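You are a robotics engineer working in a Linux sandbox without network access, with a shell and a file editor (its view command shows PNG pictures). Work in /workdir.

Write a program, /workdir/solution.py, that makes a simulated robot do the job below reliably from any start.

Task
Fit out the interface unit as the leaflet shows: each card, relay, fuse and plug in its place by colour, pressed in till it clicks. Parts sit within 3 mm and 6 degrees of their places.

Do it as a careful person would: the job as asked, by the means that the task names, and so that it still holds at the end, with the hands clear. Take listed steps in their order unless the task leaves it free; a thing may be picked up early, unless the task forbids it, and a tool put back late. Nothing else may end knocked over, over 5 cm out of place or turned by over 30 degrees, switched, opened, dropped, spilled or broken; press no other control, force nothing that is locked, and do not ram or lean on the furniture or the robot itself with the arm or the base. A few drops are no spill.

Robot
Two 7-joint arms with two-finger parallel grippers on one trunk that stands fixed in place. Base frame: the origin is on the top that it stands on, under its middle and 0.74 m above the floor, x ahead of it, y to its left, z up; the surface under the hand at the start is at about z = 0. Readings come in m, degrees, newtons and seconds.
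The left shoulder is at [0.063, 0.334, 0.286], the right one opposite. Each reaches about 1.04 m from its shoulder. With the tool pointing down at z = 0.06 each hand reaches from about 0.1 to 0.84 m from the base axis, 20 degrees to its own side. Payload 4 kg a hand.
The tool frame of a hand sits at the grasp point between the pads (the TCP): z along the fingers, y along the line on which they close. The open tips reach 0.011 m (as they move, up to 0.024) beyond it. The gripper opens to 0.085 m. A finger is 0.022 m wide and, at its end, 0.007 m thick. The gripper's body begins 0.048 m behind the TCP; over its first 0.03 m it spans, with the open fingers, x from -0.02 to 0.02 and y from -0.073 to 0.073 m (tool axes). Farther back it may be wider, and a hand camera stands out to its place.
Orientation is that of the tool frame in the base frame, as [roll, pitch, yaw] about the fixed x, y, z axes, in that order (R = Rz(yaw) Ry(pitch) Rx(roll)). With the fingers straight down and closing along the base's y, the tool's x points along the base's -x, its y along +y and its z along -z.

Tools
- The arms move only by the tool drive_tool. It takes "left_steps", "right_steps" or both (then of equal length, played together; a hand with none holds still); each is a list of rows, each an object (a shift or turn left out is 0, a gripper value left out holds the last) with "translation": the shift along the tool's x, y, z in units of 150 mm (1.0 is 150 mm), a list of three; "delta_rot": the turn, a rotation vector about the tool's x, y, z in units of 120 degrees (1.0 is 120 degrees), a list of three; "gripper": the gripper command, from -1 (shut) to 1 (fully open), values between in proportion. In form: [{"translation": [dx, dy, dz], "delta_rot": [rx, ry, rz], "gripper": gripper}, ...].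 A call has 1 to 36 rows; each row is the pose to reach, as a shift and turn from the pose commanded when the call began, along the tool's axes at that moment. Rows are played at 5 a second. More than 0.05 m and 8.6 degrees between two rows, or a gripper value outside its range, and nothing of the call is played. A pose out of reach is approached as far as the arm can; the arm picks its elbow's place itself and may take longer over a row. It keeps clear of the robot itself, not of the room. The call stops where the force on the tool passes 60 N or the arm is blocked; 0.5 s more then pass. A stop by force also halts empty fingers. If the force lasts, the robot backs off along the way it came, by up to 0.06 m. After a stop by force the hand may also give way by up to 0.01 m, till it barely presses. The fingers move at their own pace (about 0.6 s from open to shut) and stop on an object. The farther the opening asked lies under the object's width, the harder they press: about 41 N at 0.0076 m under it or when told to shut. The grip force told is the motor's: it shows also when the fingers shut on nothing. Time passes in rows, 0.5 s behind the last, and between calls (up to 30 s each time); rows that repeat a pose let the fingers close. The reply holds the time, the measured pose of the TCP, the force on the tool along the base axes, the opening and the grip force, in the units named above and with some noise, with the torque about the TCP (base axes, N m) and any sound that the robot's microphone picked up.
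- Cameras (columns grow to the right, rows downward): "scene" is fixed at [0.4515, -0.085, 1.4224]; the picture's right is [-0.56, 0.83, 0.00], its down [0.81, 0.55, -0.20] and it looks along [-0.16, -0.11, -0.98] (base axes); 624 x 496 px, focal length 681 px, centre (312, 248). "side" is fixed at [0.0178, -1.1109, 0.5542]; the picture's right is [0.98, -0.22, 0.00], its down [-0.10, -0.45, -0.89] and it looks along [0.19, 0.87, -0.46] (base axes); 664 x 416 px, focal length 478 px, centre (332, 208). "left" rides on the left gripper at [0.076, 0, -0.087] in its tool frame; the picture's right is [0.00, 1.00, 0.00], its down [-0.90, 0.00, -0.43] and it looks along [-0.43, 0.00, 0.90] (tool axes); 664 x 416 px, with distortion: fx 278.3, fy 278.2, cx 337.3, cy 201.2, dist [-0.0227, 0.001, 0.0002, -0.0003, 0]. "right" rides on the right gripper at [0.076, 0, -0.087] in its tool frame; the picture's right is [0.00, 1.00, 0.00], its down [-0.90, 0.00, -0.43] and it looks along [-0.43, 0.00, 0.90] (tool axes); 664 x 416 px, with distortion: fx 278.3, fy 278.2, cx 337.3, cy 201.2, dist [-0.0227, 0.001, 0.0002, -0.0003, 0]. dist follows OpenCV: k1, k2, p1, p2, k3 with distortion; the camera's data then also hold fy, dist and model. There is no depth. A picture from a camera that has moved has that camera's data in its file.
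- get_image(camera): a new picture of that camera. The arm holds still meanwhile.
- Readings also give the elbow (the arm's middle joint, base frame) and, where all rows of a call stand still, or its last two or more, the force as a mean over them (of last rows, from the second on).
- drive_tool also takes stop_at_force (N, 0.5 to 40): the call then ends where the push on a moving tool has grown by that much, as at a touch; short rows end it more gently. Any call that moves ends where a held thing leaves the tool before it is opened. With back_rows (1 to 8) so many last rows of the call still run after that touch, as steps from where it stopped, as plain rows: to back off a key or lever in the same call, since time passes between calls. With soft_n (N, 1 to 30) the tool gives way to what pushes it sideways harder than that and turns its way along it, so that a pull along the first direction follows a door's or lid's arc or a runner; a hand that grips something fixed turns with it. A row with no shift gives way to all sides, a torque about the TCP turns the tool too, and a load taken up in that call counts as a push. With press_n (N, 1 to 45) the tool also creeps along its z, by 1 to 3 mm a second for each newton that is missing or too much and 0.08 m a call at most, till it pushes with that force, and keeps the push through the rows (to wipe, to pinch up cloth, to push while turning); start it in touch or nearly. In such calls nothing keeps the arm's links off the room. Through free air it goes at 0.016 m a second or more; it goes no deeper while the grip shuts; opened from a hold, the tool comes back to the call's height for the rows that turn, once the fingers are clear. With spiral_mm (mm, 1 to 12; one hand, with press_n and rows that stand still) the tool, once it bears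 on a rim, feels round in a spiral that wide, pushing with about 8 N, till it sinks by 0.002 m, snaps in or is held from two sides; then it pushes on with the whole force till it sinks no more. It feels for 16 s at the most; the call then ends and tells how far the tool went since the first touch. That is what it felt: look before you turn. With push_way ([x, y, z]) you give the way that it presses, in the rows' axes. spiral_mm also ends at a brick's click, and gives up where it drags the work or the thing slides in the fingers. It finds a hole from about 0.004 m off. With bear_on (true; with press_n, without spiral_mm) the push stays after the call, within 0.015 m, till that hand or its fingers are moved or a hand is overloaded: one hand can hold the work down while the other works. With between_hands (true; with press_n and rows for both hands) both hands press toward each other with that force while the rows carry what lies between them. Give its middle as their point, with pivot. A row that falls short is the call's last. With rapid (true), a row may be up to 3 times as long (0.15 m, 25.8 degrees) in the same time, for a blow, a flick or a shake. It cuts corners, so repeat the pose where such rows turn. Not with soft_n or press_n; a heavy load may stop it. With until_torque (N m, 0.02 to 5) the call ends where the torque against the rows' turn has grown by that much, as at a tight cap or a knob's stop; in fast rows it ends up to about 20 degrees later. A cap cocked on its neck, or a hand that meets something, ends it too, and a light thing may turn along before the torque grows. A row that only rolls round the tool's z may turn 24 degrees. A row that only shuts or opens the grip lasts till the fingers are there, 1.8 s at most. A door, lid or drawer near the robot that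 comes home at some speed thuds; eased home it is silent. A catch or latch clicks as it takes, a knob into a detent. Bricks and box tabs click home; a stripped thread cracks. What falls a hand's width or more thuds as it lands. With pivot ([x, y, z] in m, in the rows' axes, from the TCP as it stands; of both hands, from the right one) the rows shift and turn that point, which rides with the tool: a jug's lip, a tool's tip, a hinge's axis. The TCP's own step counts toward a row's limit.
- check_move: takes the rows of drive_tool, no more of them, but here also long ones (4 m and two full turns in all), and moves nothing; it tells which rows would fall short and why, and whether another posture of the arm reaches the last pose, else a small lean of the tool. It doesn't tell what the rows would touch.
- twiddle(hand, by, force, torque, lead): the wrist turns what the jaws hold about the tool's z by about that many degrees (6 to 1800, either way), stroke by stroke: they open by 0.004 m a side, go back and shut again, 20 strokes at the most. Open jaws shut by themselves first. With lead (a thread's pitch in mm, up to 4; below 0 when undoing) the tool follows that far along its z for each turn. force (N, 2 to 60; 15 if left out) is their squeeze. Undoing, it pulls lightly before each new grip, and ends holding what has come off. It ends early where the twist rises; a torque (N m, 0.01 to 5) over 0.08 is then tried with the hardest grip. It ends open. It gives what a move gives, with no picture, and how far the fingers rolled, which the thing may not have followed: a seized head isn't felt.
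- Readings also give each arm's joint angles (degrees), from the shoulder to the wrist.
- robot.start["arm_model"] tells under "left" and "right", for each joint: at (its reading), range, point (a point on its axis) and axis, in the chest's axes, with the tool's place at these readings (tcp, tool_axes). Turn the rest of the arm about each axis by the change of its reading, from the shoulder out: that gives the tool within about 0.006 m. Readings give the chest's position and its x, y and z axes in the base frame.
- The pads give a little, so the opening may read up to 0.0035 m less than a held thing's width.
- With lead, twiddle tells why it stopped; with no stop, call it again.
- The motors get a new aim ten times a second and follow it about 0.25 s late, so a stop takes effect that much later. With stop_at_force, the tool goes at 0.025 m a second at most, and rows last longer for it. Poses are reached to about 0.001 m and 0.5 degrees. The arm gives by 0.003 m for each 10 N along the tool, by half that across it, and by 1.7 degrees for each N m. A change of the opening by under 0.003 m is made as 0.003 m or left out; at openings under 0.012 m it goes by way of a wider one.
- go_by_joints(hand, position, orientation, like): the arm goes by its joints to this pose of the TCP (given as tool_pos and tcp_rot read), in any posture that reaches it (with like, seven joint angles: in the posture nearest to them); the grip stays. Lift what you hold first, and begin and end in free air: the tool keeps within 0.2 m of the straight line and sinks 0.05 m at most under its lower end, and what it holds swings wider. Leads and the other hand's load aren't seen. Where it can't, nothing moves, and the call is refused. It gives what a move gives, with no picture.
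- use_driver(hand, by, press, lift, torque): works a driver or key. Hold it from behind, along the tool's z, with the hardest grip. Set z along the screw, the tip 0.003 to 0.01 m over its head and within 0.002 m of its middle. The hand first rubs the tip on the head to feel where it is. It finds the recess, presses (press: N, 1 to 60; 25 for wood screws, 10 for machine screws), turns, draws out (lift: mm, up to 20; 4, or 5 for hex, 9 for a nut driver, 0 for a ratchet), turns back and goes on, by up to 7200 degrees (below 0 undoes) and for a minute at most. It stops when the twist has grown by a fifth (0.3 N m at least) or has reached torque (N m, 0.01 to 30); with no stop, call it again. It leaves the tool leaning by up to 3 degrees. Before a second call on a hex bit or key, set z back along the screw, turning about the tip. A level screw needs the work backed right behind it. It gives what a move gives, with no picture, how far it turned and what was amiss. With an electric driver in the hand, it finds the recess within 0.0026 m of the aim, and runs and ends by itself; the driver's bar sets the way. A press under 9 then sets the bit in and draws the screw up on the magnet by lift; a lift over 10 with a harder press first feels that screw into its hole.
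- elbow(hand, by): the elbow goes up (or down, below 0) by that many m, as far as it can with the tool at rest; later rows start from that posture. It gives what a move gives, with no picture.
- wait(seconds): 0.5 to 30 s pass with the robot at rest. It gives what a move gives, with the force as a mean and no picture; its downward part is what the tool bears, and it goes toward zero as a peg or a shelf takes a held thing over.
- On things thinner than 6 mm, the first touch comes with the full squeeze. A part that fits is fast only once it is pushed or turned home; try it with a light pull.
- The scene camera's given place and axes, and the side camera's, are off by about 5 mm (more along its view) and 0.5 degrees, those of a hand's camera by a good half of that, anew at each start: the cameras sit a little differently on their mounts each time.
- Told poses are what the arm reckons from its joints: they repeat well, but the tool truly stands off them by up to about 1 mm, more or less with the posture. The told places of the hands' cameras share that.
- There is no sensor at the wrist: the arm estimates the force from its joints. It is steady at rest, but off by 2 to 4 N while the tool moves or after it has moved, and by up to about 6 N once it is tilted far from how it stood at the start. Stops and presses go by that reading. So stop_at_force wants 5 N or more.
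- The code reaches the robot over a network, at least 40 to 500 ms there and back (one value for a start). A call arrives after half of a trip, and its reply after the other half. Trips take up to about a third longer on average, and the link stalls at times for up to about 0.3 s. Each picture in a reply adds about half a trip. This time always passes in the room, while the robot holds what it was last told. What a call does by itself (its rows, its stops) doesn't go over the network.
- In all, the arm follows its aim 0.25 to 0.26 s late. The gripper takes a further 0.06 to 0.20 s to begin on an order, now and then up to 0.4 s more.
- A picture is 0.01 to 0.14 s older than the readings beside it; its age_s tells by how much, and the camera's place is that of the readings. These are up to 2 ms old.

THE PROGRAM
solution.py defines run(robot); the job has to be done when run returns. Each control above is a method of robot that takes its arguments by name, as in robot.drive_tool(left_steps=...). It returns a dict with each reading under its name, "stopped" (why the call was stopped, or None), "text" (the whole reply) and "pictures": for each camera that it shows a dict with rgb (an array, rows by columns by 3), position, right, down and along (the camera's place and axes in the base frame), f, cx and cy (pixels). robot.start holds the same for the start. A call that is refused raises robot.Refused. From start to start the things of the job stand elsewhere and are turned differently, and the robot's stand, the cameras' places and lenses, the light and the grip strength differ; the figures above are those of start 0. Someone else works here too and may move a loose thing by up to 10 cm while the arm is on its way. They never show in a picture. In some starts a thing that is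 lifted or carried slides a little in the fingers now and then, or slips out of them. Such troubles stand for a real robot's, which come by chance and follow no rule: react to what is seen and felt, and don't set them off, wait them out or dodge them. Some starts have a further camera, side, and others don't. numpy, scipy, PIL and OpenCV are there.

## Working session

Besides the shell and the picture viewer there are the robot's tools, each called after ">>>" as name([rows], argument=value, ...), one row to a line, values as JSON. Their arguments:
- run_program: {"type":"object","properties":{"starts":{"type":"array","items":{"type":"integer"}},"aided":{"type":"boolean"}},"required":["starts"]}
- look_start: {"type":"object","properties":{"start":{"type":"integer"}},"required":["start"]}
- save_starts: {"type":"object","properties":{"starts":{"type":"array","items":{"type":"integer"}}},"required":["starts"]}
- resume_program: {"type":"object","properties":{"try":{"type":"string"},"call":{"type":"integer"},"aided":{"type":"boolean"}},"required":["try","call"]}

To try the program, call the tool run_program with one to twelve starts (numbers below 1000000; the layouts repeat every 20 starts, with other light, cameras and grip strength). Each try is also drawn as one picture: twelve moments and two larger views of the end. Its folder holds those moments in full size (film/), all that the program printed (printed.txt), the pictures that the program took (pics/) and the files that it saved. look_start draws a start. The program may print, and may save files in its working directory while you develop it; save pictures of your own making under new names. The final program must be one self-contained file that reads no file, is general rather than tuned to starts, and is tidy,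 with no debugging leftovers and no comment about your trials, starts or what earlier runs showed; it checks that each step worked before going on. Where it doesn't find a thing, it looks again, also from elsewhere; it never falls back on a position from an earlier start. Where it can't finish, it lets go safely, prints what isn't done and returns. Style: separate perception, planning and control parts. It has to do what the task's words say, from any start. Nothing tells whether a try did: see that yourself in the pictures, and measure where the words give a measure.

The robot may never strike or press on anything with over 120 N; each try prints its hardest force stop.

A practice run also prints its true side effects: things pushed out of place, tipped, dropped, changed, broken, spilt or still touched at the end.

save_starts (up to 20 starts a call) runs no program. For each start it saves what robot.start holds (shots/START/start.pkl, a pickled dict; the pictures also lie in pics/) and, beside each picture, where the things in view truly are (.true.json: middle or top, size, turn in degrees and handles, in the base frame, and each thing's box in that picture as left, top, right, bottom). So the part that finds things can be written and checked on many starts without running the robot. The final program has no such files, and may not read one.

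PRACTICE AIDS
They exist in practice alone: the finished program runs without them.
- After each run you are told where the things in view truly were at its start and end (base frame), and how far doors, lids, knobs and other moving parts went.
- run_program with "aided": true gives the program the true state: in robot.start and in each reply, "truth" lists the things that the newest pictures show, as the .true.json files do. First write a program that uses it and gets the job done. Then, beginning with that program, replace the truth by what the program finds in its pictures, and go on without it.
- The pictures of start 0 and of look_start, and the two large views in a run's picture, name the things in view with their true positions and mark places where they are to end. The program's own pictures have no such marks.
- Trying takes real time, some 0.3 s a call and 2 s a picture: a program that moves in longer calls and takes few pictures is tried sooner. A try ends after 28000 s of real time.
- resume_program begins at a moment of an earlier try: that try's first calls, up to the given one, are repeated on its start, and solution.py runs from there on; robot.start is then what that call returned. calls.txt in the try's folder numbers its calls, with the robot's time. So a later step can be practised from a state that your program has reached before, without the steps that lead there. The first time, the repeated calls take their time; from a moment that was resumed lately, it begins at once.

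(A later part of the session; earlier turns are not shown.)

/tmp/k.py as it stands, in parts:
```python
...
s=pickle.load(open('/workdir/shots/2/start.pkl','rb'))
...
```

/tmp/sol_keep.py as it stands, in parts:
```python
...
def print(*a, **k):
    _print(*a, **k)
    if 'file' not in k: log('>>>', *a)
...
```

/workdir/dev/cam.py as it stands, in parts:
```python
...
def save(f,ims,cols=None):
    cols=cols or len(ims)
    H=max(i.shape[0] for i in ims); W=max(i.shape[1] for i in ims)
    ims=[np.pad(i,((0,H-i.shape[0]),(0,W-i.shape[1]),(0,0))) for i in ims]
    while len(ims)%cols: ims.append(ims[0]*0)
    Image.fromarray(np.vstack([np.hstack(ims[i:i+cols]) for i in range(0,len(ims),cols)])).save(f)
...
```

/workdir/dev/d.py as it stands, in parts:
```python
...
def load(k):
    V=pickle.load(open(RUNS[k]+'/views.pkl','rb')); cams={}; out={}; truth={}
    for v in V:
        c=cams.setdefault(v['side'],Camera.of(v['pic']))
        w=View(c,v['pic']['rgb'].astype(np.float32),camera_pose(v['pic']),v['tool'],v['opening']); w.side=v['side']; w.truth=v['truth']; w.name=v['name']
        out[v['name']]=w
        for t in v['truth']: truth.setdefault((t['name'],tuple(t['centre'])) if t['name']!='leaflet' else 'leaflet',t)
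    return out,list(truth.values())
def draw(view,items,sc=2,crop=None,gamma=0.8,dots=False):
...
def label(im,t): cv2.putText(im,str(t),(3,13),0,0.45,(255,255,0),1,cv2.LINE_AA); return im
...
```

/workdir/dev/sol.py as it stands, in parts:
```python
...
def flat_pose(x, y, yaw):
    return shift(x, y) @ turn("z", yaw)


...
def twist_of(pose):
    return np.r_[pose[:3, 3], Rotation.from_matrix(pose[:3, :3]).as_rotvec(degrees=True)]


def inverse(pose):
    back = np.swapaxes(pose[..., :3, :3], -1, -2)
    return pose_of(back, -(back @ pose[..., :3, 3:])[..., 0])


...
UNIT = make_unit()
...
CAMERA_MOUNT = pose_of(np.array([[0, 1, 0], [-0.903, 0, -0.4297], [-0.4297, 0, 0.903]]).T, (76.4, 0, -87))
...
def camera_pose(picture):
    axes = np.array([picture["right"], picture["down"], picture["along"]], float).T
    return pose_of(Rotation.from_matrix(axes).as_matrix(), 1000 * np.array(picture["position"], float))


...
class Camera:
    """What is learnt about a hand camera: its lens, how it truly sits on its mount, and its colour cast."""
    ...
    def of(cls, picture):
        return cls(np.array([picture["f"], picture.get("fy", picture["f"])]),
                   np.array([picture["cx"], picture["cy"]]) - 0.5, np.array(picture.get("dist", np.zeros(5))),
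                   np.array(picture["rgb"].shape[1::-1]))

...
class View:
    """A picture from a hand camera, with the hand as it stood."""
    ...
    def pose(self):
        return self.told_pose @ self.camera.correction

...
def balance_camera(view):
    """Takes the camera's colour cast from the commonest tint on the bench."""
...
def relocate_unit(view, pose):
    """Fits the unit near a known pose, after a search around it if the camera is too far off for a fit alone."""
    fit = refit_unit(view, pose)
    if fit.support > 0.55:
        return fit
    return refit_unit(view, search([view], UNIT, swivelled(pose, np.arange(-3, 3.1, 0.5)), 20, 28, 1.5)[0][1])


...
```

```bash
cd /workdir; cat dev/src/42_survey.py dev/src/50_job.py; cat dev/dbg.py dev/inject.py dev/b.py dev/k.py dev/build.py dev/e.py dev/d.py
```

```text
# ======================================================================================================================
# Control: looking around
# ======================================================================================================================

# Stretches of the bench that one picture covers, in the unit's frame: middle, width, depth and the camera's distance.
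OVERVIEWS = [((330, -20, 0), 400, 480, 440), ((130, -190, 0), 400, 200, 420), ((30, 60, 0), 500, 260, 440),
             ((-270, -40, 80), 360, 400, 380)]


class Surveyor:
    """Takes the hand cameras to where perception needs pictures from, and keeps the knowledge of the bench fresh."""

    def __init__(self, crew):
        self.crew, self.bench, self.look = crew, crew.bench, crew.look
        self.slots = SLOTS       # those of the rack that are thought to hold a card
        self.up_to_date = False

    def find_unit(self):
        views = []
        for y in (0, 150, -150, 0, 300, -300):
            views.append(self.look(patch((310, y, 0), 300, 760), 440, [self.crew.right], earlier=views))
            balance_camera(views[-1])
            fit = locate_unit(views[-1])
            if fit.support > 0.5:
                self.bench.unit = flat_pose(*fit.pose[:2, 3], heading(fit.pose))
                self.bench.unexplored = ROOM_FOR_ANYTHING.at(self.bench.unit)
                return
        raise Setback("the unit does not show")

    def calibrate(self, arm):
        """Learns how the arm's camera sits and where the unit is for this arm, from several pictures of the unit."""
        views, good = [], []
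        for _ in range(7):
            views.append(self.look(apply(self.bench.unit, patch((20, 0, 35), 260, 140)), 255, [arm], earlier=views))
            if arm is self.crew.left and len(views) == 1:
                balance_camera(views[0])
            fit = relocate_unit(views[-1], self.bench.unit)
            if fit.support > 0.5:
                good.append((views[-1], fit))
            if len(good) >= 3:
                arm.unit, misfit = calibrate(*zip(*good[-3:]))
                if misfit < 0.6:
                    self.bench.unit = arm.unit
                    return
        raise Setback(f"the {arm.side} camera cannot be calibrated")

    def read_leaflet(self):
        """The colour of the part for each socket."""
        views, plan = [], self.bench.leaflet @ PLAN
        for _ in range(4):
            views.append(self.look(apply(plan, patch((0, 0, 4), 110, 60)), 210, earlier=views, line=-plan[:3, 2]))
            colours = read_leaflet(views[-1], fit_upright(views[-1:], LEAFLET, self.bench.leaflet, 3, 0.5).pose)
            if colours:
                return colours
        raise Setback("the leaflet cannot be read")

    def distrust(self):
        """Notes that things may no longer be where they were seen."""
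        if self.up_to_date:
            self.slots, self.up_to_date = self.bench.filled_slots(), False

    def survey(self):
        """Finds everything that can be moved, and looks again from elsewhere while something is missing."""
        bench, views = self.bench, []
        for arm in self.crew.arms:
            self.crew.park(arm)
        for aslant in (False, True, True):
            bench.parts, bench.unexplored = [], ROOM_FOR_ANYTHING.at(bench.unit)
            for i, (middle, width, depth, distance) in enumerate(OVERVIEWS):
                views.append(self.look(apply(bench.unit, patch(middle, width, depth)), distance - 60 * aslant,
                                       earlier=views[i::len(OVERVIEWS)] if aslant else views, aslant=aslant))
            found = self.find_fixtures(views)
            if found:
                self.find_parts(views)
                if not bench.missing():
                    break
        if not found:
            raise Setback("the leaflet, the holder or the rack does not show")
        bench.unexplored, self.up_to_date = Solids(), True

    def find_fixtures(self, views):
        """Locates the leaflet, the rack and the holder. Tells whether all three showed."""
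        bench = self.bench
        range_of_rack = (bench.unit @ shift(-250, -20), (250, 350), 90) if bench.rack is None else (bench.rack, 130, 45)
        bench.leaflet = bench.holder = bench.rack = None
        bench.leaflet = locate(views, LEAFLET, bench.unit @ shift(100, 160), (150, 400), 45, 25, bench.things())
        level, paint = (106, COLOURS[CARD]) if self.slots else (40, "rose")
        bench.rack = locate(views, rack_with_cards(self.slots), *range_of_rack, level, bench.things(), paint)
        if bench.leaflet is None or bench.rack is None:
            return False
        cards = joined(CARD.solids.at(bench.rack @ slot) for slot in SLOTS if bench.lacks(CARD))
        bench.holder = locate(views, HOLDER, bench.unit @ shift(250, -20), (250, 350), 90, HOLDER_TOP,
                              bench.things() + cards, "rose")
        bench.unexplored = ROOM_FOR_SMALL_PARTS + cards
        return bench.holder is not None

    def find_parts(self, overviews):
        """Looks into the rack and the holder, then on the bench for what is missing, and at last on top of things."""
        bench = self.bench
        if bench.lacks(CARD):
            view = self.look(apply(bench.rack, patch((0, 0, 108), 190, 130)), 240, earlier=overviews[len(OVERVIEWS):])
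            bench.rack, cards = cards_in_rack([view], bench.rack, self.slots, replace(bench, rack=None).things())
            bench.parts += cards
        close = [self.look(apply(bench.holder, patch((0, 0, 40), 170, 100)), 220, earlier=overviews[len(OVERVIEWS):])]
        bench.holder, parts = parts_in_holder(close, bench.holder, replace(bench, holder=None).things())
        bench.parts += parts
        for spots, blockers in ((bench.spots(3, 12), bench.things().grown(4)), (bench.ledges(3, 12), bench.things())):
            for kind, colour in sorted(bench.missing(), key=lambda need: -need[0].height):
                cue = kind.cue(colour)
                for place in spot_paint(overviews + close, cue, spots, blockers, bench.lookalikes(cue)):
                    is_new = all(np.linalg.norm(part.centre - place) > 22 for part in bench.parts)
                    if is_new and (kind, colour) in bench.missing():
                        bench.parts += self.inspect(kind, colour, place, close)

    def inspect(self, kind, colour, place, close):
        """The part at a place, if any, as seen from two sides or more. Adds its pictures to the close views."""
        points, distance = patch(place, kind.height + 20), 175 + 0.8 * kind.height
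        blockers, lookalikes = self.bench.things() + BENCH_TOP, self.bench.lookalikes(kind.cue(colour))
        views = [view for view in close if np.linalg.norm(view.eye - place) < distance + 70
                 and view.sees(points, blockers).all()][-1:] or [self.look(points, distance)]
        for strictness in (1.0, 0.9, 0.7):
            views.append(self.look(points, distance, earlier=views, aslant=True))
            close += [view for view in views if view not in close]
            fits = identify_loose(views, kind, colour, place, blockers)
            if is_clear_cut(kind, fits, 0.5 * strictness, 0.87):
                return [Part(kind, colour, fits[0].pose, loose=True)]
            if len(views) > 2:
                fits = identify_stray(views, kind, colour, place, blockers, lookalikes)
                if not fits or fits[0].merit < 0.15:
                    break
                if is_clear_cut(kind, fits, 0.55 * strictness, 0.9 / strictness ** 0.5):
                    return [Part(kind, colour, fits[0].pose, loose=True, stray=True)]
        return []

    def check_unit(self):
        """Looks the unit over, and strikes off each fitted part that none of the pictures shows in its seat."""
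        bench, views, doubtful = self.bench, [], dict(self.bench.fitted)
        while doubtful and len(views) < 6:
            first = next(iter(doubtful.values()))
            views.append(self.look(patch(first.centre + 15 * UP, 60), 200 + first.kind.height / 2, earlier=views))
            doubtful = {number: part for number, part in doubtful.items()
                        if not is_in_place(views[-1], part, bench.in_unit(without=part))}
        for number in doubtful:
            del bench.fitted[number]
            self.distrust()


# ======================================================================================================================
# The job
# ======================================================================================================================

ATTEMPTS = 8   # at one step, each with a fresh look at the bench
LAYINGS = 4    # how often in a row a part may be laid down to be taken in another way


class Job:
    def __init__(self, robot):
        self.crew = Crew(robot)
        self.bench = self.crew.bench
        self.surveyor = Surveyor(self.crew)
        self.colours = []                       # for each socket, from the leaflet
        self.failed = [[] for _ in SOCKETS]     # for each socket, the transfers that went wrong

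    def do(self):
        self.surveyor.find_unit()
        for arm in (self.crew.right, self.crew.left):
            self.surveyor.calibrate(arm)
        if not self.persist(self.read_leaflet):
            return
        for _ in range(2):
            for number in self.empty_sockets():
                self.persist(self.fill, number)
            self.surveyor.check_unit()
            if not self.empty_sockets():
                break

    def persist(self, step, *arguments):
        """Tries a step till it works, starting anew with empty hands after each setback. Tells whether it worked."""
        setbacks = Counter()
        while setbacks.total() < ATTEMPTS and max(setbacks.values(), default=0) < ATTEMPTS / 2:
            try:
                self.crew.unload()
                if not self.surveyor.up_to_date:
                    self.surveyor.survey()
                step(*arguments)
                return True
            except Setback as setback:
                print(f"Setback: {setback}.")
                setbacks[str(setback)] += 1
                self.surveyor.distrust()
        return False

    def read_leaflet(self):
        self.colours = self.surveyor.read_leaflet()

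    def fill(self, number):
        """Brings a part of the right kind and colour into a socket, by way of the bench if it has to be turned."""
        (kind, seat), colour = SOCKETS[number], self.colours[number]
        for _ in range(LAYINGS + 1):
            parts = [part for part in self.bench.parts if part.kind is kind and part.colour == colour]
            strays = [part for part in parts if part.stray]
            transfer = choose_transfer(strays or parts, self.bench.unit @ seat, self.crew, self.failed[number])
            if transfer is None:
                raise Setback(f"no {colour} {kind.name} can be {'reached' if parts else 'found'}")
            try:
                self.crew.take(transfer)
                if not transfer.staged:
                    self.bench.fitted[number] = self.crew.insert(transfer)
                    return
                self.crew.lay_down(transfer)
            except Setback:
                self.failed[number].append(transfer)
                raise
        raise Setback(f"the {colour} {kind.name} cannot be turned to suit its socket")

    def empty_sockets(self):
        return [number for number in range(len(SOCKETS)) if number not in self.bench.fitted]

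    def leave(self):
        """Puts down whatever is still held, and folds the arms away."""
        for step in (self.crew.unload, *(partial(self.crew.park, arm) for arm in self.crew.arms)):
            try:
                step()
            except Setback as setback:
                print(f"While leaving, {setback}.")

    def report(self):
        if not self.colours:
            return "Not done: no part is fitted."
        left = [f"the {self.colours[i]} {SOCKETS[i][0].name} (place {i + 1})" for i in self.empty_sockets()]
        return f"Not done: {', '.join(left)}." if left else "Done: every part has clicked in and shows in its place."


def run(robot):
    job = Job(robot)
    try:
        job.do()
    except Setback as setback:
        print(f"Giving up: {setback}.")
    finally:
        job.leave()
        print(job.report())
# ---- debugging wrapper (development only)
import time as _t, pickle as _pk, traceback as _tb
np.set_printoptions(suppress=True, linewidth=200, precision=1)
_LOG = open('log.txt', 'w'); _ST = {'clock': 0, 'truth': [], 'n': 0, 'pic': 0}; _KEEP = []
def log(*a):
    print('%6.1f #%d' % (_ST['clock'], _ST['n']), *a, file=_LOG, flush=True)
_print = print
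def print(*a, **k):
    _print(*a, **k)
    if 'file' not in k: log('>>>', *a)
def _wrap(owner, name, after):
    old = owner[name] if isinstance(owner, dict) else getattr(owner, name)
    def new(*a, **k):
        r = old(*a, **k)
        try: after(r, *a, **k)
        except Exception: log('DBGERR', _tb.format_exc())
        return r
    if isinstance(owner, dict): owner[name] = new
    else: setattr(owner, name, new)
def _f(f): return 'sup %.2f agr %.2f seen %.2f' % (f.support, f.agreement, f.seen)
def _keep(tag, view, **k):
    views = view if isinstance(view, list) else [view]
    _KEEP.append(dict(tag=tag, n=_ST['n'], views=[dict(cam=dict(v.camera.__dict__), image=v.image, told=v.told_pose, tool=v.tool, opening=v.opening) for v in views], **k))
def _terr(name, centre):
    c = [np.array(t['centre']) * 1000 - centre for t in _ST['truth'] if t['name'].split()[0] == name.split()[0] and t['name'].split()[-1] == name.split()[-1]]
    return min(c, key=np.linalg.norm) if c else None
G = globals()
_wrap(G, 'locate_unit', lambda r, v: log('unit', _f(r), r.pose[:3, 3], '%.1f' % heading(r.pose)))
_wrap(G, 'refit_unit', lambda r, v, p: log(' refit_unit', _f(r)))
_wrap(G, 'calibrate', lambda r, v, f: log('calibrate', r[0][:2, 3], '%.2f misfit %.2f' % (heading(r[0]), r[1]), twist_of(v[0].camera.correction), v[0].camera.gains * 100))
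_wrap(G, 'locate', lambda r, v, *a, **k: log('locate', None if r is None else (r[:2, 3], round(heading(r), 1))))
_wrap(G, 'read_leaflet', lambda r, *a: log('leaflet', r and ' '.join(c[:3] for c in r)))
_wrap(G, 'parts_in_holder', lambda r, *a: log('holder', round(heading(r[0])), [str(p) for p in r[1]]))
_wrap(G, 'cards_in_rack', lambda r, *a: log('rack', round(heading(r[0])), [(p.colour, round(heading(p.pose))) for p in r[1]]))
def _il(r, v, kind, col, place, b):
    log('identify', col, kind.name, len(v), place[:2], ['%.2f/%.2f' % (f.support, f.agreement) for f in r[:3]], r and _terr(col + ' ' + kind.name, apply(r[0].pose, kind.middle)))
    _keep('identify', v, kind=kind.name, colour=col, place=place, pose=r[0].pose if r else None)
_wrap(G, 'identify_loose', _il)
def _is(r, v, kind, col, place, b, l):
    log('stray', col, kind.name, len(v), place, ['%.2f/%.2f' % (f.support, f.agreement) for f in r[:3]], r and (_terr(col + ' ' + kind.name, apply(r[0].pose, kind.middle)), round(angles_to(r[0].pose[:3, 2], UP))))
    _keep('stray', v, kind=kind.name, colour=col, place=place, pose=r[0].pose if r else None, blockers=b.__dict__, lookalikes=l.__dict__)
_wrap(G, 'identify_stray', _is)
_wrap(G, 'spot_paint', lambda r, v, f, *a: log('spots', f, len(v), *[p.astype(int) for p in r]))
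def _state(b): return dict(unit=b.unit, holder=b.holder, rack=b.rack, leaflet=b.leaflet, parts=[(p.kind.name, p.colour, p.pose, p.loose, p.stray) for p in b.parts], fitted={n: (p.kind.name, p.colour, p.pose) for n, p in b.fitted.items()})
def _sv(r, s):
    log('SURVEYED missing', [(k.name, c) for k, c in s.bench.missing()])
    _KEEP.append(dict(tag='bench', n=_ST['n'], views=[], truth=_ST['truth'], **_state(s.bench)))
_wrap(Surveyor, 'survey', _sv)
def _rp(r, v, part, b):
    log('refit', part, _f(r), 'moved', twist_of(inverse(part.pose) @ r.pose), 'truth', _terr(str(part), apply(r.pose, part.kind.middle)))
    _keep('refit', v, kind=part.kind.name, colour=part.colour, pose=r.pose, before=part.pose, truth=_ST['truth'], loose=part.loose)
_wrap(G, 'refit_part', _rp)
def _fh(r, v, part, grip):
    pads = v.tool @ shift(z=finger_tip(v.opening) - 10)
    log('held', part, _f(r), 'moved', twist_of(inverse(pads) @ r.pose @ grip @ inverse(v.tool) @ pads), 'truth', _terr(str(part), apply(r.pose, part.kind.middle)))
    e = _terr(str(part), apply(v.tool @ inverse(grip), part.kind.middle))
    if e is not None: log('   SLIDE true', v.tool[:3, :3].T @ e, 'fit', v.tool[:3, :3].T @ (apply(r.pose, part.kind.middle) - apply(v.tool @ inverse(grip), part.kind.middle)), 'g', -10 * v.tool[2, :3])
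    _keep('held', v, kind=part.kind.name, colour=part.colour, pose=r.pose, grip=grip, source=part.pose, truth=_ST['truth'])
_wrap(G, 'fit_held', _fh)
_wrap(Crew, 'sight_unit', lambda r, s, arm, v, place: log(' sight', (inverse(arm.unit @ place) @ r @ place)[:3, 3]))
def _ch(p, parts, seat, crew, failed):
    _KEEP.append(dict(tag='bench', n=_ST['n'], views=[], truth=_ST['truth'], postures=[a.posture for a in crew.arms], seat=seat, **_state(crew.bench)))
    if p is None: return
    part = p.part
    log('== socket', len(crew.bench.fitted), part, 'STRAY' if part.stray else 'loose' if part.loose else '', p.arm.side, 'STAGED' if p.staged else '', 'cost %.1f grip %.1f w %d tilt %d/%d cam%+.1f' % (p.cost, p.grip.cost, p.grip.width, tilts(part.pose @ p.grip.pose), tilts(p.target @ p.grip.pose), (p.target @ p.grip.pose)[2, 0]), p.target[:2, 3], 'cpu %.0f' % _t.process_time())
_wrap(G, 'choose_transfer', _ch)
def _ip(r, v, part, b):
    fit = fit_upright([v], part.kind, part.pose, 1.5, 2, 1, 1, paint=part.colour, blockers=b)
    log('inplace', r, part, _f(fit), '%.1f %.1f' % difference(fit.pose, part.pose))
_wrap(G, 'is_in_place', _ip)
def _mv(r, s, pose, *a, **k):
    if not r: log('  move short', pose[:3, 3] - s.pose[:3, 3], 'ang %.1f' % difference(pose, s.pose)[1], 'F', s.force)
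_wrap(Arm, 'move', _mv)
_wrap(Crew, 'go', lambda r, s, arm, p: r or log('  NO ROUTE', arm.side, arm.posture, p))
_run = run
def run(robot):
    def hook(name):
        old = getattr(robot, name)
        def new(**k):
            _ST['n'] += 1
            side = 'left' if 'left_steps' in k or k.get('hand') == 'left' else 'right'
            before = _ST.get(side)
            try: r = old(**k)
            except robot.Refused as e: log('  REFUSED', side, str(e)[:40]); _ST['n'] -= 1; raise
            _ST['clock'] = r.get('clock', _ST['clock'])
            if r.get('truth'): _ST['truth'] = r['truth']
            if side + '_tool_pos' in r: _ST[side] = np.array(r[side + '_tool_pos']) * 1000
            for sd in ('left', 'right'):
                if sd + '_joint angles' in r: _ST[sd + 'q'] = np.array(r[sd + '_joint angles'])
            if 'press_n' in k: log('  press', k['press_n'], k.get('spiral_mm', ''), _ST[side] - before, 'F', r[side + '_wrist_force'], 'w %.1f' % (1000 * r[side + '_grip_width']), r.get('heard'), (r['stopped'] or '')[30:110])
            elif r.get('stopped') or r.get('heard'): log('  ', name, 'heard', r.get('heard'), (r['stopped'] or '')[:140])
            return r
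        setattr(robot, name, new)
    for n in ('drive_tool', 'go_by_joints', 'get_image'): hook(n)
    try: _run(robot)
    except Exception: log(_tb.format_exc()); _print(_tb.format_exc()[-400:])
    finally:
        log('END cpu %.0f rss %d' % (_t.process_time(), __import__('resource').getrusage(0).ru_maxrss / 1024)); _pk.dump(_KEEP, open('keep.pkl', 'wb'))


# ---- drop parts on their way, at random (development only)
_go = Crew.go
_DROPS = {'n': 0, 'rng': None, 'done': set()}
def _go_dropping(self, arm, posture):
    D = _DROPS
    if D['rng'] is None: D['rng'] = np.random.default_rng(int(arm.camera.focal[0] * 1e4))
    rng = D['rng']; number = len(self.bench.fitted)
    if arm.load and number not in D['done'] and D['n'] < 4 and rng.random() < (0.12 if arm.load.part.kind is CARD else 0.4):
        D['n'] += 1; D['done'].add(number)
        route = [arm.posture] + plan_route(arm.kinematics, arm.posture, posture, arm.hand(), self.workspace(arm))
        lens = np.cumsum([0] + [np.abs(a - b).max() for a, b in zip(route, route[1:])]); u = max(rng.uniform(-0.25, 1), 0.001) * lens[-1]
        for q, l in zip(route[1:], lens[1:]):
            if l < u: arm.swing(q)
        arm.swing(np.array([np.interp(u, lens, np.array(route)[:, j]) for j in range(7)]))
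        log('INJECT', arm.load.part, apply(arm.pose @ inverse(arm.load.grip), arm.load.part.kind.middle))
        arm.open_to(arm.opening + 8); arm.open_to(0); arm.check_load()
    return _go(self, arm, posture)
Crew.go = _go_dropping
from k import *
def benches(run):
    out=[]
    for k in keep(run):
        if k['tag']=='bench':
            b=Bench(k['unit'],k['leaflet'],k['holder'],k['rack'],[Part(KN[a],c,p,l,s) for a,c,p,l,s in k['parts']],{n:Part(KN[a],c,p) for n,(a,c,p) in k['fitted'].items()},Solids())
            out.append((k['n'],b))
    return out
def crew_of(b,layout):
    c=Crew(FakeRobot(layout%20)); c.bench=b
    for a in c.arms: a.posture=PARKED.copy()
    return c
from w import *
def keep(run):
    K=pickle.load(open(glob.glob('/workdir/runs/%s*'%run)[0]+'/keep.pkl','rb'))
    for k in K:
        k['V']=[View(Camera(**v['cam']),v['image'].astype(np.float32),v['told'],v['tool'],v['opening']) for v in k['views']]
        if 'kind' in k: k['K']=KN[k['kind']]
    return K
if __name__=='__main__':
    K=keep(sys.argv[1]); ims=[]
    for k in K:
        if k['n'] in list(map(int,sys.argv[2:])) and k.get('pose') is not None:
            v=k['V'][-1]; sc=2 if k['K'] is CARD else 5 if k['tag']!='held' else 3
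            it=[(k['K'],k['pose'])]
            if k['tag']=='held': it.append((k['K'],v.tool@inverse(k['grip']),(0,0,255)))
            a=draw(v,it,sc,400); 
            uv=(v.pixels(apply(k['pose'],k['K'].middle))+.5)*sc
            raw=draw(v,[],sc); x0=int(np.clip(uv[0]-200,0,raw.shape[1]-400)); y0=int(np.clip(uv[1]-200,0,raw.shape[0]-400))
            ims+=[label(raw[y0:y0+400,x0:x0+400].copy(),'%s %d'%(k['tag'],k['n'])),a]
    save('/workdir/view/k.png',ims,4)
import sys,glob
src=''.join(open(f).read() for f in sorted(glob.glob('/workdir/dev/src/*.py'))).rstrip('\n')+'\n'
open('/workdir/dev/sol.py','w').write(src)
if len(sys.argv)>1:
    for f in sys.argv[1:]:
        if f!='final': src+='\n\n'+open(f).read()
    open('/workdir/solution.py','w').write(src)
print(len(src.splitlines()),'lines')
def sub(f,a,b):
    f='/workdir/dev/'+('' if f=='dbg.py' else 'src/')+f
    s=open(f).read(); assert s.count(a)==1,(f,a,s.count(a)); open(f,'w').write(s.replace(a,b))
def between(f,a,b,new):
    f='/workdir/dev/'+('' if f=='dbg.py' else 'src/')+f
    s=open(f).read(); i=s.index(a); j=s.index(b,i) if b else len(s); open(f,'w').write(s[:i]+new+s[j:])
import sys,pickle,glob,numpy as np,cv2,time
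sys.path.insert(0,'/workdir/dev')
import subprocess; subprocess.run([sys.executable,'/workdir/dev/build.py'],stdout=subprocess.DEVNULL)
from sol import *
import sol
from cam import save
np.set_printoptions(suppress=True,linewidth=200,precision=2)
RUNS={}
for f in ['runs/009_start0']+sorted(glob.glob('/workdir/runs/010_*'))+sorted(glob.glob('/workdir/runs/011_*')):
    s=int(f.split('start')[-1])
    if s not in (25,26,30): RUNS[s%20]=f if f[0]=='/' else '/workdir/'+f
def load(k):
    V=pickle.load(open(RUNS[k]+'/views.pkl','rb')); cams={}; out={}; truth={}
    for v in V:
        c=cams.setdefault(v['side'],Camera.of(v['pic']))
        w=View(c,v['pic']['rgb'].astype(np.float32),camera_pose(v['pic']),v['tool'],v['opening']); w.side=v['side']; w.truth=v['truth']; w.name=v['name']
        out[v['name']]=w
        for t in v['truth']: truth.setdefault((t['name'],tuple(t['centre'])) if t['name']!='leaflet' else 'leaflet',t)
    return out,list(truth.values())
def draw(view,items,sc=2,crop=None,gamma=0.8,dots=False):
    im=cv2.resize((255*(np.clip(view.image,0,255)/255)**gamma).astype(np.uint8),None,fx=sc,fy=sc,interpolation=cv2.INTER_CUBIC)
    allp=[]
    for shape,pose,*col in items:
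        col=col[0] if col else (255,0,0)
        E=apply(pose,shape.edges.reshape(-1,3)).reshape(-1,2,3)
        P=np.concatenate([np.linspace(a,b,int(np.linalg.norm(view.pixels(a)-view.pixels(b)).clip(0,600)*sc/5)+2) for a,b in E])
        P=P[view.sees(P,shape.solids.at(pose))]
        uv=(view.pixels(P)+0.5)*sc-0.5; allp.append(uv)
        for p in uv: cv2.circle(im,(int(p[0]*16),int(p[1]*16)),9,col,-1,cv2.LINE_AA,4)
    if crop:
        uv=np.concatenate(allp)
        if len(uv):
            c=(uv.min(0)+uv.max(0))/2; x0=int(np.clip(c[0]-crop/2,0,im.shape[1]-crop)); y0=int(np.clip(c[1]-crop/2,0,im.shape[0]-crop)); im=im[y0:y0+crop,x0:x0+crop]
        else: im=im[:crop,:crop]
    return np.ascontiguousarray(im)
def label(im,t): cv2.putText(im,str(t),(3,13),0,0.45,(255,255,0),1,cv2.LINE_AA); return im
def tpose(t): return flat_pose(t['centre'][0]*1000,t['centre'][1]*1000,t['yaw'])
def loadc(k):
    V,T=load(k); C=pickle.load(open('/workdir/dev/cal.pkl','rb'))[k]
    for n,s in (('mid','R'),('left','L')): V[n].camera.correction,V[n].camera.gains=C[s][1:]
    return V,T,C['R'][0]
def yawpose(t,z=0): return shift(z=z)@tpose(t)
```

```bash
cd /workdir; cat runs/031_start114/log.txt; ls runs/031_start114/pics; cat runs/031_start114/pics/001*.json | head -50; cat runs/031_start114/calls.txt | cut -c1-200 | head -40; grep -h calibrate runs/031_*/log.txt runs/030_*/log.txt
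```

```text
   7.9 #4  refit_unit sup 0.82 agr 0.87 seen 1.00
   7.9 #4 unit sup 0.82 agr 0.87 seen 1.00 [321.8 114.9  -3.9] -90.2
  12.1 #6  refit_unit sup 0.84 agr 0.85 seen 0.98
  18.5 #8  refit_unit sup 0.85 agr 0.90 seen 0.82
  28.4 #10  refit_unit sup 0.60 agr 0.81 seen 0.96
  28.4 #10 calibrate [320.  116.1] -90.02 misfit 0.66 [ 2.4 -0.5 -4.7  0.1 -0.1 -0.4] [ 98.  100.  103.5]
  31.0 #12  refit_unit sup 0.83 agr 0.84 seen 0.96
  31.0 #12 calibrate [319.8 115.3] -90.49 misfit 1.27 [ 4.9 -1.2 -8.2  0.  -0.4 -0.2] [ 98.  100.  103.5]
  37.9 #15  refit_unit sup 0.87 agr 0.81 seen 0.90
  37.9 #15 calibrate [318.7 117.3] -90.18 misfit 1.56 [ 3.5 -1.7 -7.8 -0.3 -0.  -0.1] [ 98.  100.  103.5]
  49.0 #18  refit_unit sup 0.90 agr 0.88 seen 0.81
  49.0 #18 calibrate [319.9 116.3] -90.13 misfit 0.93 [ 1.5 -0.6 -4.7  0.1  0.1 -0. ] [ 98.  100.  103.5]
  55.9 #20  refit_unit sup 0.85 agr 0.73 seen 0.96
  55.9 #20 calibrate [320.4 115.6] -90.52 misfit 0.62 [-0.2 -2.  -2.1 -0.1  0.1  0.1] [ 98.  100.  103.5]
  55.9 #20 >>> Giving up: the right camera cannot be calibrated.
  63.7 #22 >>> Not done: no part is fitted.
  63.7 #22 END cpu 7 rss 139
000_left.json
000_left.png
000_right.json
000_right.png
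000_scene.json
000_scene.png
000_side.json
000_side.png
005_right.json
005_right.png
008_right.json
008_right.png
011_right.json
011_right.png
014_right.json
014_right.png
016_right.json
016_right.png
020_right.json
020_right.png
024_right.json
024_right.png
028_right.json
028_right.png
1 2.3 s go_by_joints
2 5.8 s go_by_joints
3 7.9 s go_by_joints
4 8.3 s get_image
5 12.1 s go_by_joints
6 12.6 s get_image
7 18.5 s go_by_joints
8 19.0 s get_image
9 28.4 s go_by_joints
10 28.9 s get_image
11 31.0 s go_by_joints
12 31.4 s get_image
13 35.0 s go_by_joints
14 37.9 s go_by_joints
15 38.3 s get_image
16 44.1 s go_by_joints
17 49.0 s go_by_joints
18 49.4 s get_image
19 55.9 s go_by_joints
20 56.4 s get_image
21 60.0 s go_by_joints
22 63.7 s go_by_joints
  29.1 #11 calibrate [320.4 117.3] -90.10 misfit 0.10 [ 1.   2.8  7.6  0.1 -0.1 -0.1] [103.4 100.   98.7]
  59.8 #20 calibrate [319.5 118.2] -90.35 misfit 0.20 [-1.5  1.5 -2.1  0.1  0.1 -0.1] [101.1 100.   99.4]
  25.2 #10 calibrate [321.3 118. ] -90.10 misfit 0.11 [-2.3 -0.5 -1.6  0.  -0.1 -0.1] [102.7 100.  101.4]
  52.0 #19 calibrate [320.7 117.9] -89.83 misfit 0.08 [-1.8  3.  -0.4  0.   0.   0.1] [ 95.8 100.  106.3]
  27.2 #10 calibrate [320.1 116.5] -90.05 misfit 0.24 [-0.3  0.1  4.9  0.2 -0.  -0.1] [100.8 100.  105.3]
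  56.1 #19 calibrate [319.9 117.4] -90.22 misfit 0.13 [-1.6  2.   1.4 -0.   0.1  0.1] [101.1 100.  102.3]
  25.4 #10 calibrate [320.9  68.8] -89.76 misfit 0.09 [-0.4  0.7  7.1  0.   0.1 -0. ] [ 96.6 100.  108.5]
  52.2 #18 calibrate [320.6  68.1] -90.43 misfit 0.17 [ 2.   0.9 -0.3  0.  -0.1 -0. ] [ 95.7 100.  107.7]
  21.3 #9 calibrate [320.5 218.8] -89.96 misfit 0.11 [-0.9 -0.  -3.3  0.  -0.1 -0. ] [ 96.1 100.  105.8]
  49.4 #18 calibrate [320.  218.6] -89.87 misfit 0.14 [-1.6 -2.2 -2.5 -0.1 -0.1 -0. ] [100.4 100.  104.3]
  28.4 #10 calibrate [320.  116.1] -90.02 misfit 0.66 [ 2.4 -0.5 -4.7  0.1 -0.1 -0.4] [ 98.  100.  103.5]
  31.0 #12 calibrate [319.8 115.3] -90.49 misfit 1.27 [ 4.9 -1.2 -8.2  0.  -0.4 -0.2] [ 98.  100.  103.5]
  37.9 #15 calibrate [318.7 117.3] -90.18 misfit 1.56 [ 3.5 -1.7 -7.8 -0.3 -0.  -0.1] [ 98.  100.  103.5]
  49.0 #18 calibrate [319.9 116.3] -90.13 misfit 0.93 [ 1.5 -0.6 -4.7  0.1  0.1 -0. ] [ 98.  100.  103.5]
  55.9 #20 calibrate [320.4 115.6] -90.52 misfit 0.62 [-0.2 -2.  -2.1 -0.1  0.1  0.1] [ 98.  100.  103.5]
  55.9 #20 >>> Giving up: the right camera cannot be calibrated.
  30.3 #10 calibrate [318.8  18.3] -90.07 misfit 0.15 [-0.2  0.3 -2.5  0.  -0.  -0.2] [102.  100.  104.2]
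  63.3 #19 calibrate [319.5  17.6] -89.87 misfit 0.15 [ 0.7  2.8 -2.5  0.  -0.2 -0.1] [100.3 100.  104.1]
  37.3 #13 calibrate [ 320.8 -182.2] -89.84 misfit 0.28 [ 1.5  0.6 -4.8  0.3 -0.1 -0. ] [ 99.9 100.  108.6]
  65.0 #22 calibrate [ 320.6 -182.3] -90.28 misfit 0.10 [-1.2  0.2 -4.4  0.  -0.1 -0. ] [ 93.6 100.  110.6]
  30.2 #11 calibrate [320.1  18.4] -90.14 misfit 0.22 [-2.9  0.6 -0.8  0.   0.3 -0.1] [ 97.4 100.  104.3]
  61.3 #20 calibrate [319.8  17.7] -90.13 misfit 0.27 [-4.2 -0.4  2.5 -0.1  0.2 -0. ] [ 97.  100.  105.8]
  28.7 #11 calibrate [319.5 118.6] -89.67 misfit 0.13 [-2.2  0.2  0.6  0.1  0.2 -0.1] [ 95.9 100.  104.6]
  59.0 #20 calibrate [319.6 118.4] -90.01 misfit 0.15 [ 1.3  2.7 -1.3  0.5 -0.1 -0.1] [ 98.9 100.  103.2]
  28.7 #10 calibrate [320.1  18.4] -90.11 misfit 0.22 [-1.8  0.7 -0.9 -0.1  0.1 -0. ] [ 97.3 100.  104.2]
  66.2 #19 calibrate [320.   18.2] -89.88 misfit 0.15 [-0.7  0.2  4.5  0.1 -0.1 -0.1] [ 99.5 100.  104. ]
  27.7 #10 calibrate [320.7  17.9] -90.09 misfit 0.14 [ 2.  -1.4 -3.6  0.4 -0.1 -0.1] [105.9 100.   99.3]
  56.3 #18 calibrate [320.1  17.9] -90.10 misfit 0.10 [-0.9 -2.3 -4.1  0.   0.  -0.1] [ 99.4 100.  103.6]
  24.8 #11 calibrate [320.2 217.5] -89.81 misfit 0.09 [ 3.   0.4  1.9  0.2 -0.  -0. ] [ 97.2 100.  103.3]
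  52.1 #20 calibrate [320.4 217.5] -90.05 misfit 0.11 [ 0.2 -0.2 -0.3  0.1  0.  -0. ] [102.4 100.   99.9]
  25.2 #9 calibrate [319.6 217.5] -90.14 misfit 0.21 [ 1.5  4.3 -0.4 -0.1  0.1 -0. ] [103.9 100.   96.4]
  56.9 #18 calibrate [320.  218.1] -89.71 misfit 0.16 [ 0.7  0.  -3.3  0.1  0.2  0.1] [100.2 100.  100.2]
  25.5 #10 calibrate [320.6 117.1] -89.62 misfit 0.13 [-2.9  1.4 -2.2  0.2 -0.2 -0.1] [ 98.  100.  103.9]
  52.2 #19 calibrate [320.2 117.3] -90.21 misfit 0.09 [ 0.3  0.5 -5.4  0.2 -0.3 -0. ] [ 98.7 100.  106.5]
  25.4 #11 calibrate [270.2 166.5] -89.79 misfit 0.14 [ 1.6  1.1 -2.3  0.3 -0.  -0.2] [103.1 100.  100.5]
  52.9 #20 calibrate [269.8 167.3] -89.83 misfit 0.20 [ 0.2  1.9 -6.9  0.  -0.2 -0.1] [ 97.4 100.  104.1]
  34.5 #13 calibrate [ 320.2 -181.7] -90.10 misfit 0.21 [ 1.8  2.8  0.5  0.1 -0.  -0. ] [ 96.9 100.  105.1]
  60.0 #22 calibrate [ 319.8 -182.2] -89.67 misfit 0.17 [ 1.9 -2.5  4.5  0.1 -0.1 -0. ] [ 98.8 100.  103.1]
  35.0 #13 calibrate [ 318.3 -182.7] -89.64 misfit 0.08 [ 1.5  0.5 -2.5  0.1  0.1 -0. ] [ 99.7 100.  104.9]
  62.2 #22 calibrate [ 319.3 -182. ] -90.06 misfit 0.10 [-0.3  4.   0.2 -0.3  0.1  0. ] [102.5 100.  101.4]cat: 'runs/031_start114/pics/001*.json': No such file or directory
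```

```bash
cd /workdir; for f in runs/031_start114/pics/0{00,05,08,11,14,16,20,24,28}_right.json; do python3 -c "
import json,sys
d=json.load(open('$f')); print({k:(v if not isinstance(v,list) else [round(x,4) for x in v]) for k,v in d.items()})"; done; for r in 109 110 111 112 113 115 116 117 118; do python3 -c "
import json,glob
f=sorted(glob.glob('runs/031_start$r/pics/*_right.json'))
print($r,[json.load(open(x)).get('age_s') for x in f[:12]], json.load(open(f[0]))['f'], json.load(open(f[0]))['dist'])"; done
cat > dev/c114.py <<'E'
from d import *
import json
from PIL import Image
def views(run,side,n=9):
    out=[]; cam=None
    for f in sorted(glob.glob('/workdir/runs/%s/pics/*_%s.json'%(run,side)))[1:n]:
        d=json.load(open(f)); d['rgb']=np.array(Image.open(f[:-5]+'.png').convert('RGB'))
        cam=cam or Camera.of(d); P=camera_pose(d)
        out.append(View(cam,d['rgb'],P,P@inverse(CAMERA_MOUNT),85.)); out[-1].age=d.get('age_s')
    return out
if __name__=='__main__':
    V=views('031_start114','right'); balance_camera(V[0])
    U=flat_pose(320,116,-90); ims=[]
    for v in V:
        f=relocate_unit(v,U); print(v.age,'%.2f %.2f'%(f.support,f.agreement),twist_of(inverse(U)@f.pose), v.eye, v.pose[:3,2])
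        ims.append(label(draw(v,[(UNIT,f.pose)],1),v.age))
    save('/workdir/view/c.png',ims,3)
E
python3 dev/c114.py
```

```text
{'position': [0.2878, -0.0962, 0.47], 'right': [0.0009, 1.0, -0.0002], 'down': [0.9035, -0.0007, 0.4287], 'along': [0.4287, -0.0006, -0.9035], 'f': 278.3, 'cx': 337.3, 'cy': 201.2, 'fy': 278.2, 'dist': [-0.0227, 0.001, 0.0002, -0.0003, 0], 'model': 'radial', 'age_s': 0.045}
{'position': [0.3108, -0.0012, 0.4393], 'right': [-0.0029, 1.0, 0.0009], 'down': [0.9906, 0.0027, 0.137], 'along': [0.137, 0.0013, -0.9906], 'f': 278.3, 'cx': 337.3, 'cy': 201.2, 'fy': 278.2, 'dist': [-0.0227, 0.001, 0.0002, -0.0003, 0], 'model': 'radial', 'age_s': 0.019}
{'position': [0.3221, 0.0935, 0.2894], 'right': [-0.0029, 1.0, 0.0011], 'down': [0.9905, 0.0027, 0.1376], 'along': [0.1376, 0.0015, -0.9905], 'f': 278.3, 'cx': 337.3, 'cy': 201.2, 'fy': 278.2, 'dist': [-0.0227, 0.001, 0.0002, -0.0003, 0], 'model': 'radial', 'age_s': 0.027}
{'position': [0.3217, 0.0948, 0.2891], 'right': [1.0, -0.0023, 0.0004], 'down': [-0.0023, -0.9897, 0.1434], 'along': [0.0001, -0.1434, -0.9897], 'f': 278.3, 'cx': 337.3, 'cy': 201.2, 'fy': 278.2, 'dist': [-0.0227, 0.001, 0.0002, -0.0003, 0], 'model': 'radial', 'age_s': 0.024}
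{'position': [0.3836, 0.0937, 0.2819], 'right': [-0.4837, -0.8671, 0.1183], 'down': [-0.7981, 0.4925, 0.3471], 'along': [-0.3593, 0.0735, -0.9304], 'f': 278.3, 'cx': 337.3, 'cy': 201.2, 'fy': 278.2, 'dist': [-0.0227, 0.001, 0.0002, -0.0003, 0], 'model': 'radial', 'age_s': 0.045}
{'position': [0.3837, 0.0937, 0.2819], 'right': [-0.4838, -0.8671, 0.1182], 'down': [-0.7981, 0.4925, 0.3472], 'along': [-0.3592, 0.0736, -0.9304], 'f': 278.3, 'cx': 337.3, 'cy': 201.2, 'fy': 278.2, 'dist': [-0.0227, 0.001, 0.0002, -0.0003, 0], 'model': 'radial', 'age_s': 0.026}
{'position': [0.322, 0.0942, 0.2899], 'right': [-0.866, 0.4999, 0.0012], 'down': [0.4954, 0.8578, 0.1373], 'along': [0.0676, 0.1195, -0.9905], 'f': 278.3, 'cx': 337.3, 'cy': 201.2, 'fy': 278.2, 'dist': [-0.0227, 0.001, 0.0002, -0.0003, 0], 'model': 'radial', 'age_s': 0.013}
{'position': [0.322, 0.2135, 0.26], 'right': [0.8642, -0.4457, 0.2335], 'down': [-0.498, -0.6911, 0.5239], 'along': [-0.0721, -0.5689, -0.8192], 'f': 278.3, 'cx': 337.3, 'cy': 201.2, 'fy': 278.2, 'dist': [-0.0227, 0.001, 0.0002, -0.0003, 0], 'model': 'radial', 'age_s': 0.028}
{'position': [0.1517, 0.0934, 0.2242], 'right': [-0.0021, 1.0, -0.0014], 'down': [0.6411, 0.0024, 0.7675], 'along': [0.7674, 0.0007, -0.6411], 'f': 278.3, 'cx': 337.3, 'cy': 201.2, 'fy': 278.2, 'dist': [-0.0227, 0.001, 0.0002, -0.0003, 0], 'model': 'radial', 'age_s': 0.019}
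109 [0.085, 0.09, 0.105, 0.104, 0.099, 0.077, 0.094, 0.088, 0.088, 0.079, 0.082, 0.078] 278.3 [-0.0227, 0.001, 0.0002, -0.0003, 0]
110 [0.039, 0.045, 0.038, 0.033, 0.026, 0.035, 0.036, 0.033, 0.022, 0.029, 0.021, 0.036] 278.3 [-0.0227, 0.001, 0.0002, -0.0003, 0]
111 [0.11, 0.101, 0.121, 0.105, 0.099, 0.106, 0.127, 0.125, 0.125, 0.101, 0.102, 0.103] 278.3 [-0.0227, 0.001, 0.0002, -0.0003, 0]
112 [0.025, 0.029, 0.035, 0.024, 0.032, 0.016, 0.031, 0.036, 0.033, 0.039, 0.025, 0.025] 278.3 [-0.0227, 0.001, 0.0002, -0.0003, 0]
113 [0.016, 0.023, 0.046, 0.032, 0.014, 0.04, 0.019, 0.021, 0.045, 0.022, 0.044, 0.02] 278.3 [-0.0227, 0.001, 0.0002, -0.0003, 0]
115 [0.077, 0.079, 0.098, 0.101, 0.074, 0.089, 0.09, 0.083, 0.091, 0.071, 0.088, 0.081] 278.3 [-0.0227, 0.001, 0.0002, -0.0003, 0]
116 [0.02, 0.039, 0.051, 0.042, 0.048, 0.019, 0.048, 0.031, 0.035, 0.042, 0.031, 0.037] 278.3 [-0.0227, 0.001, 0.0002, -0.0003, 0]
117 [0.049, 0.046, 0.025, 0.021, 0.039, 0.018, 0.046, 0.029, 0.041, 0.028, 0.018, 0.044] 278.3 [-0.0227, 0.001, 0.0002, -0.0003, 0]
118 [0.05, 0.035, 0.057, 0.053, 0.041, 0.052, 0.042, 0.045, 0.038, 0.032, 0.051, 0.029] 278.3 [-0.0227, 0.001, 0.0002, -0.0003, 0]
0.019 0.82 0.87 [ 1.08  1.81 -3.94 -0.1  -0.22 -0.24] [310.8  -1.2 439.3] [ 0.14  0.   -0.99]
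0.027 0.84 0.85 [ 1.21  1.84 -4.21 -0.05 -0.08 -0.26] [322.1  93.5 289.4] [ 0.14  0.   -0.99]
0.024 0.85 0.90 [ 1.56 -1.92 -4.05 -0.14 -0.07 -0.22] [321.7  94.8 289.1] [ 0.   -0.14 -0.99]
0.045 0.83 0.86 [-2.23 -1.97 -3.74 -0.11 -0.31 -0.24] [383.6  93.7 281.9] [-0.36  0.07 -0.93]
0.026 0.83 0.84 [-2.21 -1.91 -3.82 -0.1  -0.31 -0.24] [383.7  93.7 281.9] [-0.36  0.07 -0.93]
0.013 0.88 0.81 [-1.5   2.07 -3.81 -0.18 -0.15 -0.3 ] [322.   94.2 289.9] [ 0.07  0.12 -0.99]
0.028 0.90 0.88 [ 2.22 -2.06 -2.6   0.07  0.01 -0.24] [322.  213.5 260. ] [-0.07 -0.57 -0.82]
0.019 0.85 0.73 [ 1.03  4.57 -1.13 -0.02  0.16 -0.18] [151.7  93.4 224.2] [ 0.77  0.   -0.64]
```

```bash
cd /workdir; for r in runs/031_* runs/030_* runs/029_*; do grep -E "refit_unit|calibrate" $r/log.txt | awk '{if($3=="refit_unit") printf "%s ", $5; else printf "| "}'; echo; done
```

```text
0.78 0.82 0.41 0.82 0.48 0.83 | 0.81 0.82 0.85 | 
0.79 0.82 0.86 0.36 0.82 | 0.86 0.81 0.83 | 
0.82 0.81 0.85 0.82 | 0.85 0.80 0.81 | 
0.78 0.74 0.78 0.75 | 0.83 0.86 0.87 | 
0.81 0.77 0.84 0.83 | 0.73 0.73 0.69 | 
0.82 0.84 0.85 0.60 | 0.83 | 0.87 | 0.90 | 0.85 | | 
0.83 0.82 0.83 0.81 | 0.76 0.77 0.80 | 
0.85 0.80 0.66 0.83 | 0.82 0.84 0.85 | 
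0.84 0.81 0.86 0.83 | 0.78 0.67 0.82 | 
0.75 0.78 0.82 0.77 | 0.82 0.85 0.88 | 
0.88 0.78 0.84 0.74 | 0.77 0.82 0.84 | 
0.84 0.82 0.39 0.85 0.40 0.80 | 0.82 0.51 0.82 0.87 | 
0.82 0.80 0.86 0.48 0.84 | 0.76 0.72 0.67 | 
0.82 0.80 0.45 0.84 0.47 0.83 | 0.86 0.84 0.81 | 
0.79 0.83 0.31 0.86 0.43 0.83 | 0.86 0.81 0.83 | 
0.69 0.76 0.82 0.75 | 0.84 0.82 0.81 | 
0.85 0.82 0.66 0.85 | 0.76 0.77 0.82 | 
0.86 0.82 0.78 0.84 | 0.54 0.69 0.40 0.74 0.36 0.73 | 
0.85 0.82 0.83 0.83 | 0.81 0.83 0.86 | 
0.78 0.78 0.83 0.77 | 0.78 0.81 0.84 | 
0.85 0.83 0.76 0.37 0.84 | 0.85 0.82 0.81 | 
0.81 0.82 0.85 0.82 | 0.54 0.86 0.81 0.42 0.84 | 
0.82 0.82 0.34 0.85 0.47 0.85 | 0.73 0.74 0.78 | 
0.82 0.77 0.31 0.78 0.50 0.81 | 0.82 0.85 0.86 | 
0.87 0.83 0.26 0.84 0.46 0.84 | 0.60 0.84 0.53 0.85 | 
0.78 0.83 0.83 0.84 | 0.81 0.83 0.82 | 
0.82 0.81 0.83 0.82 | 0.48 0.80 0.47 0.81 0.36 0.86 | 
0.82 0.79 0.83 0.79 | 0.80 0.79 0.84 | 
```

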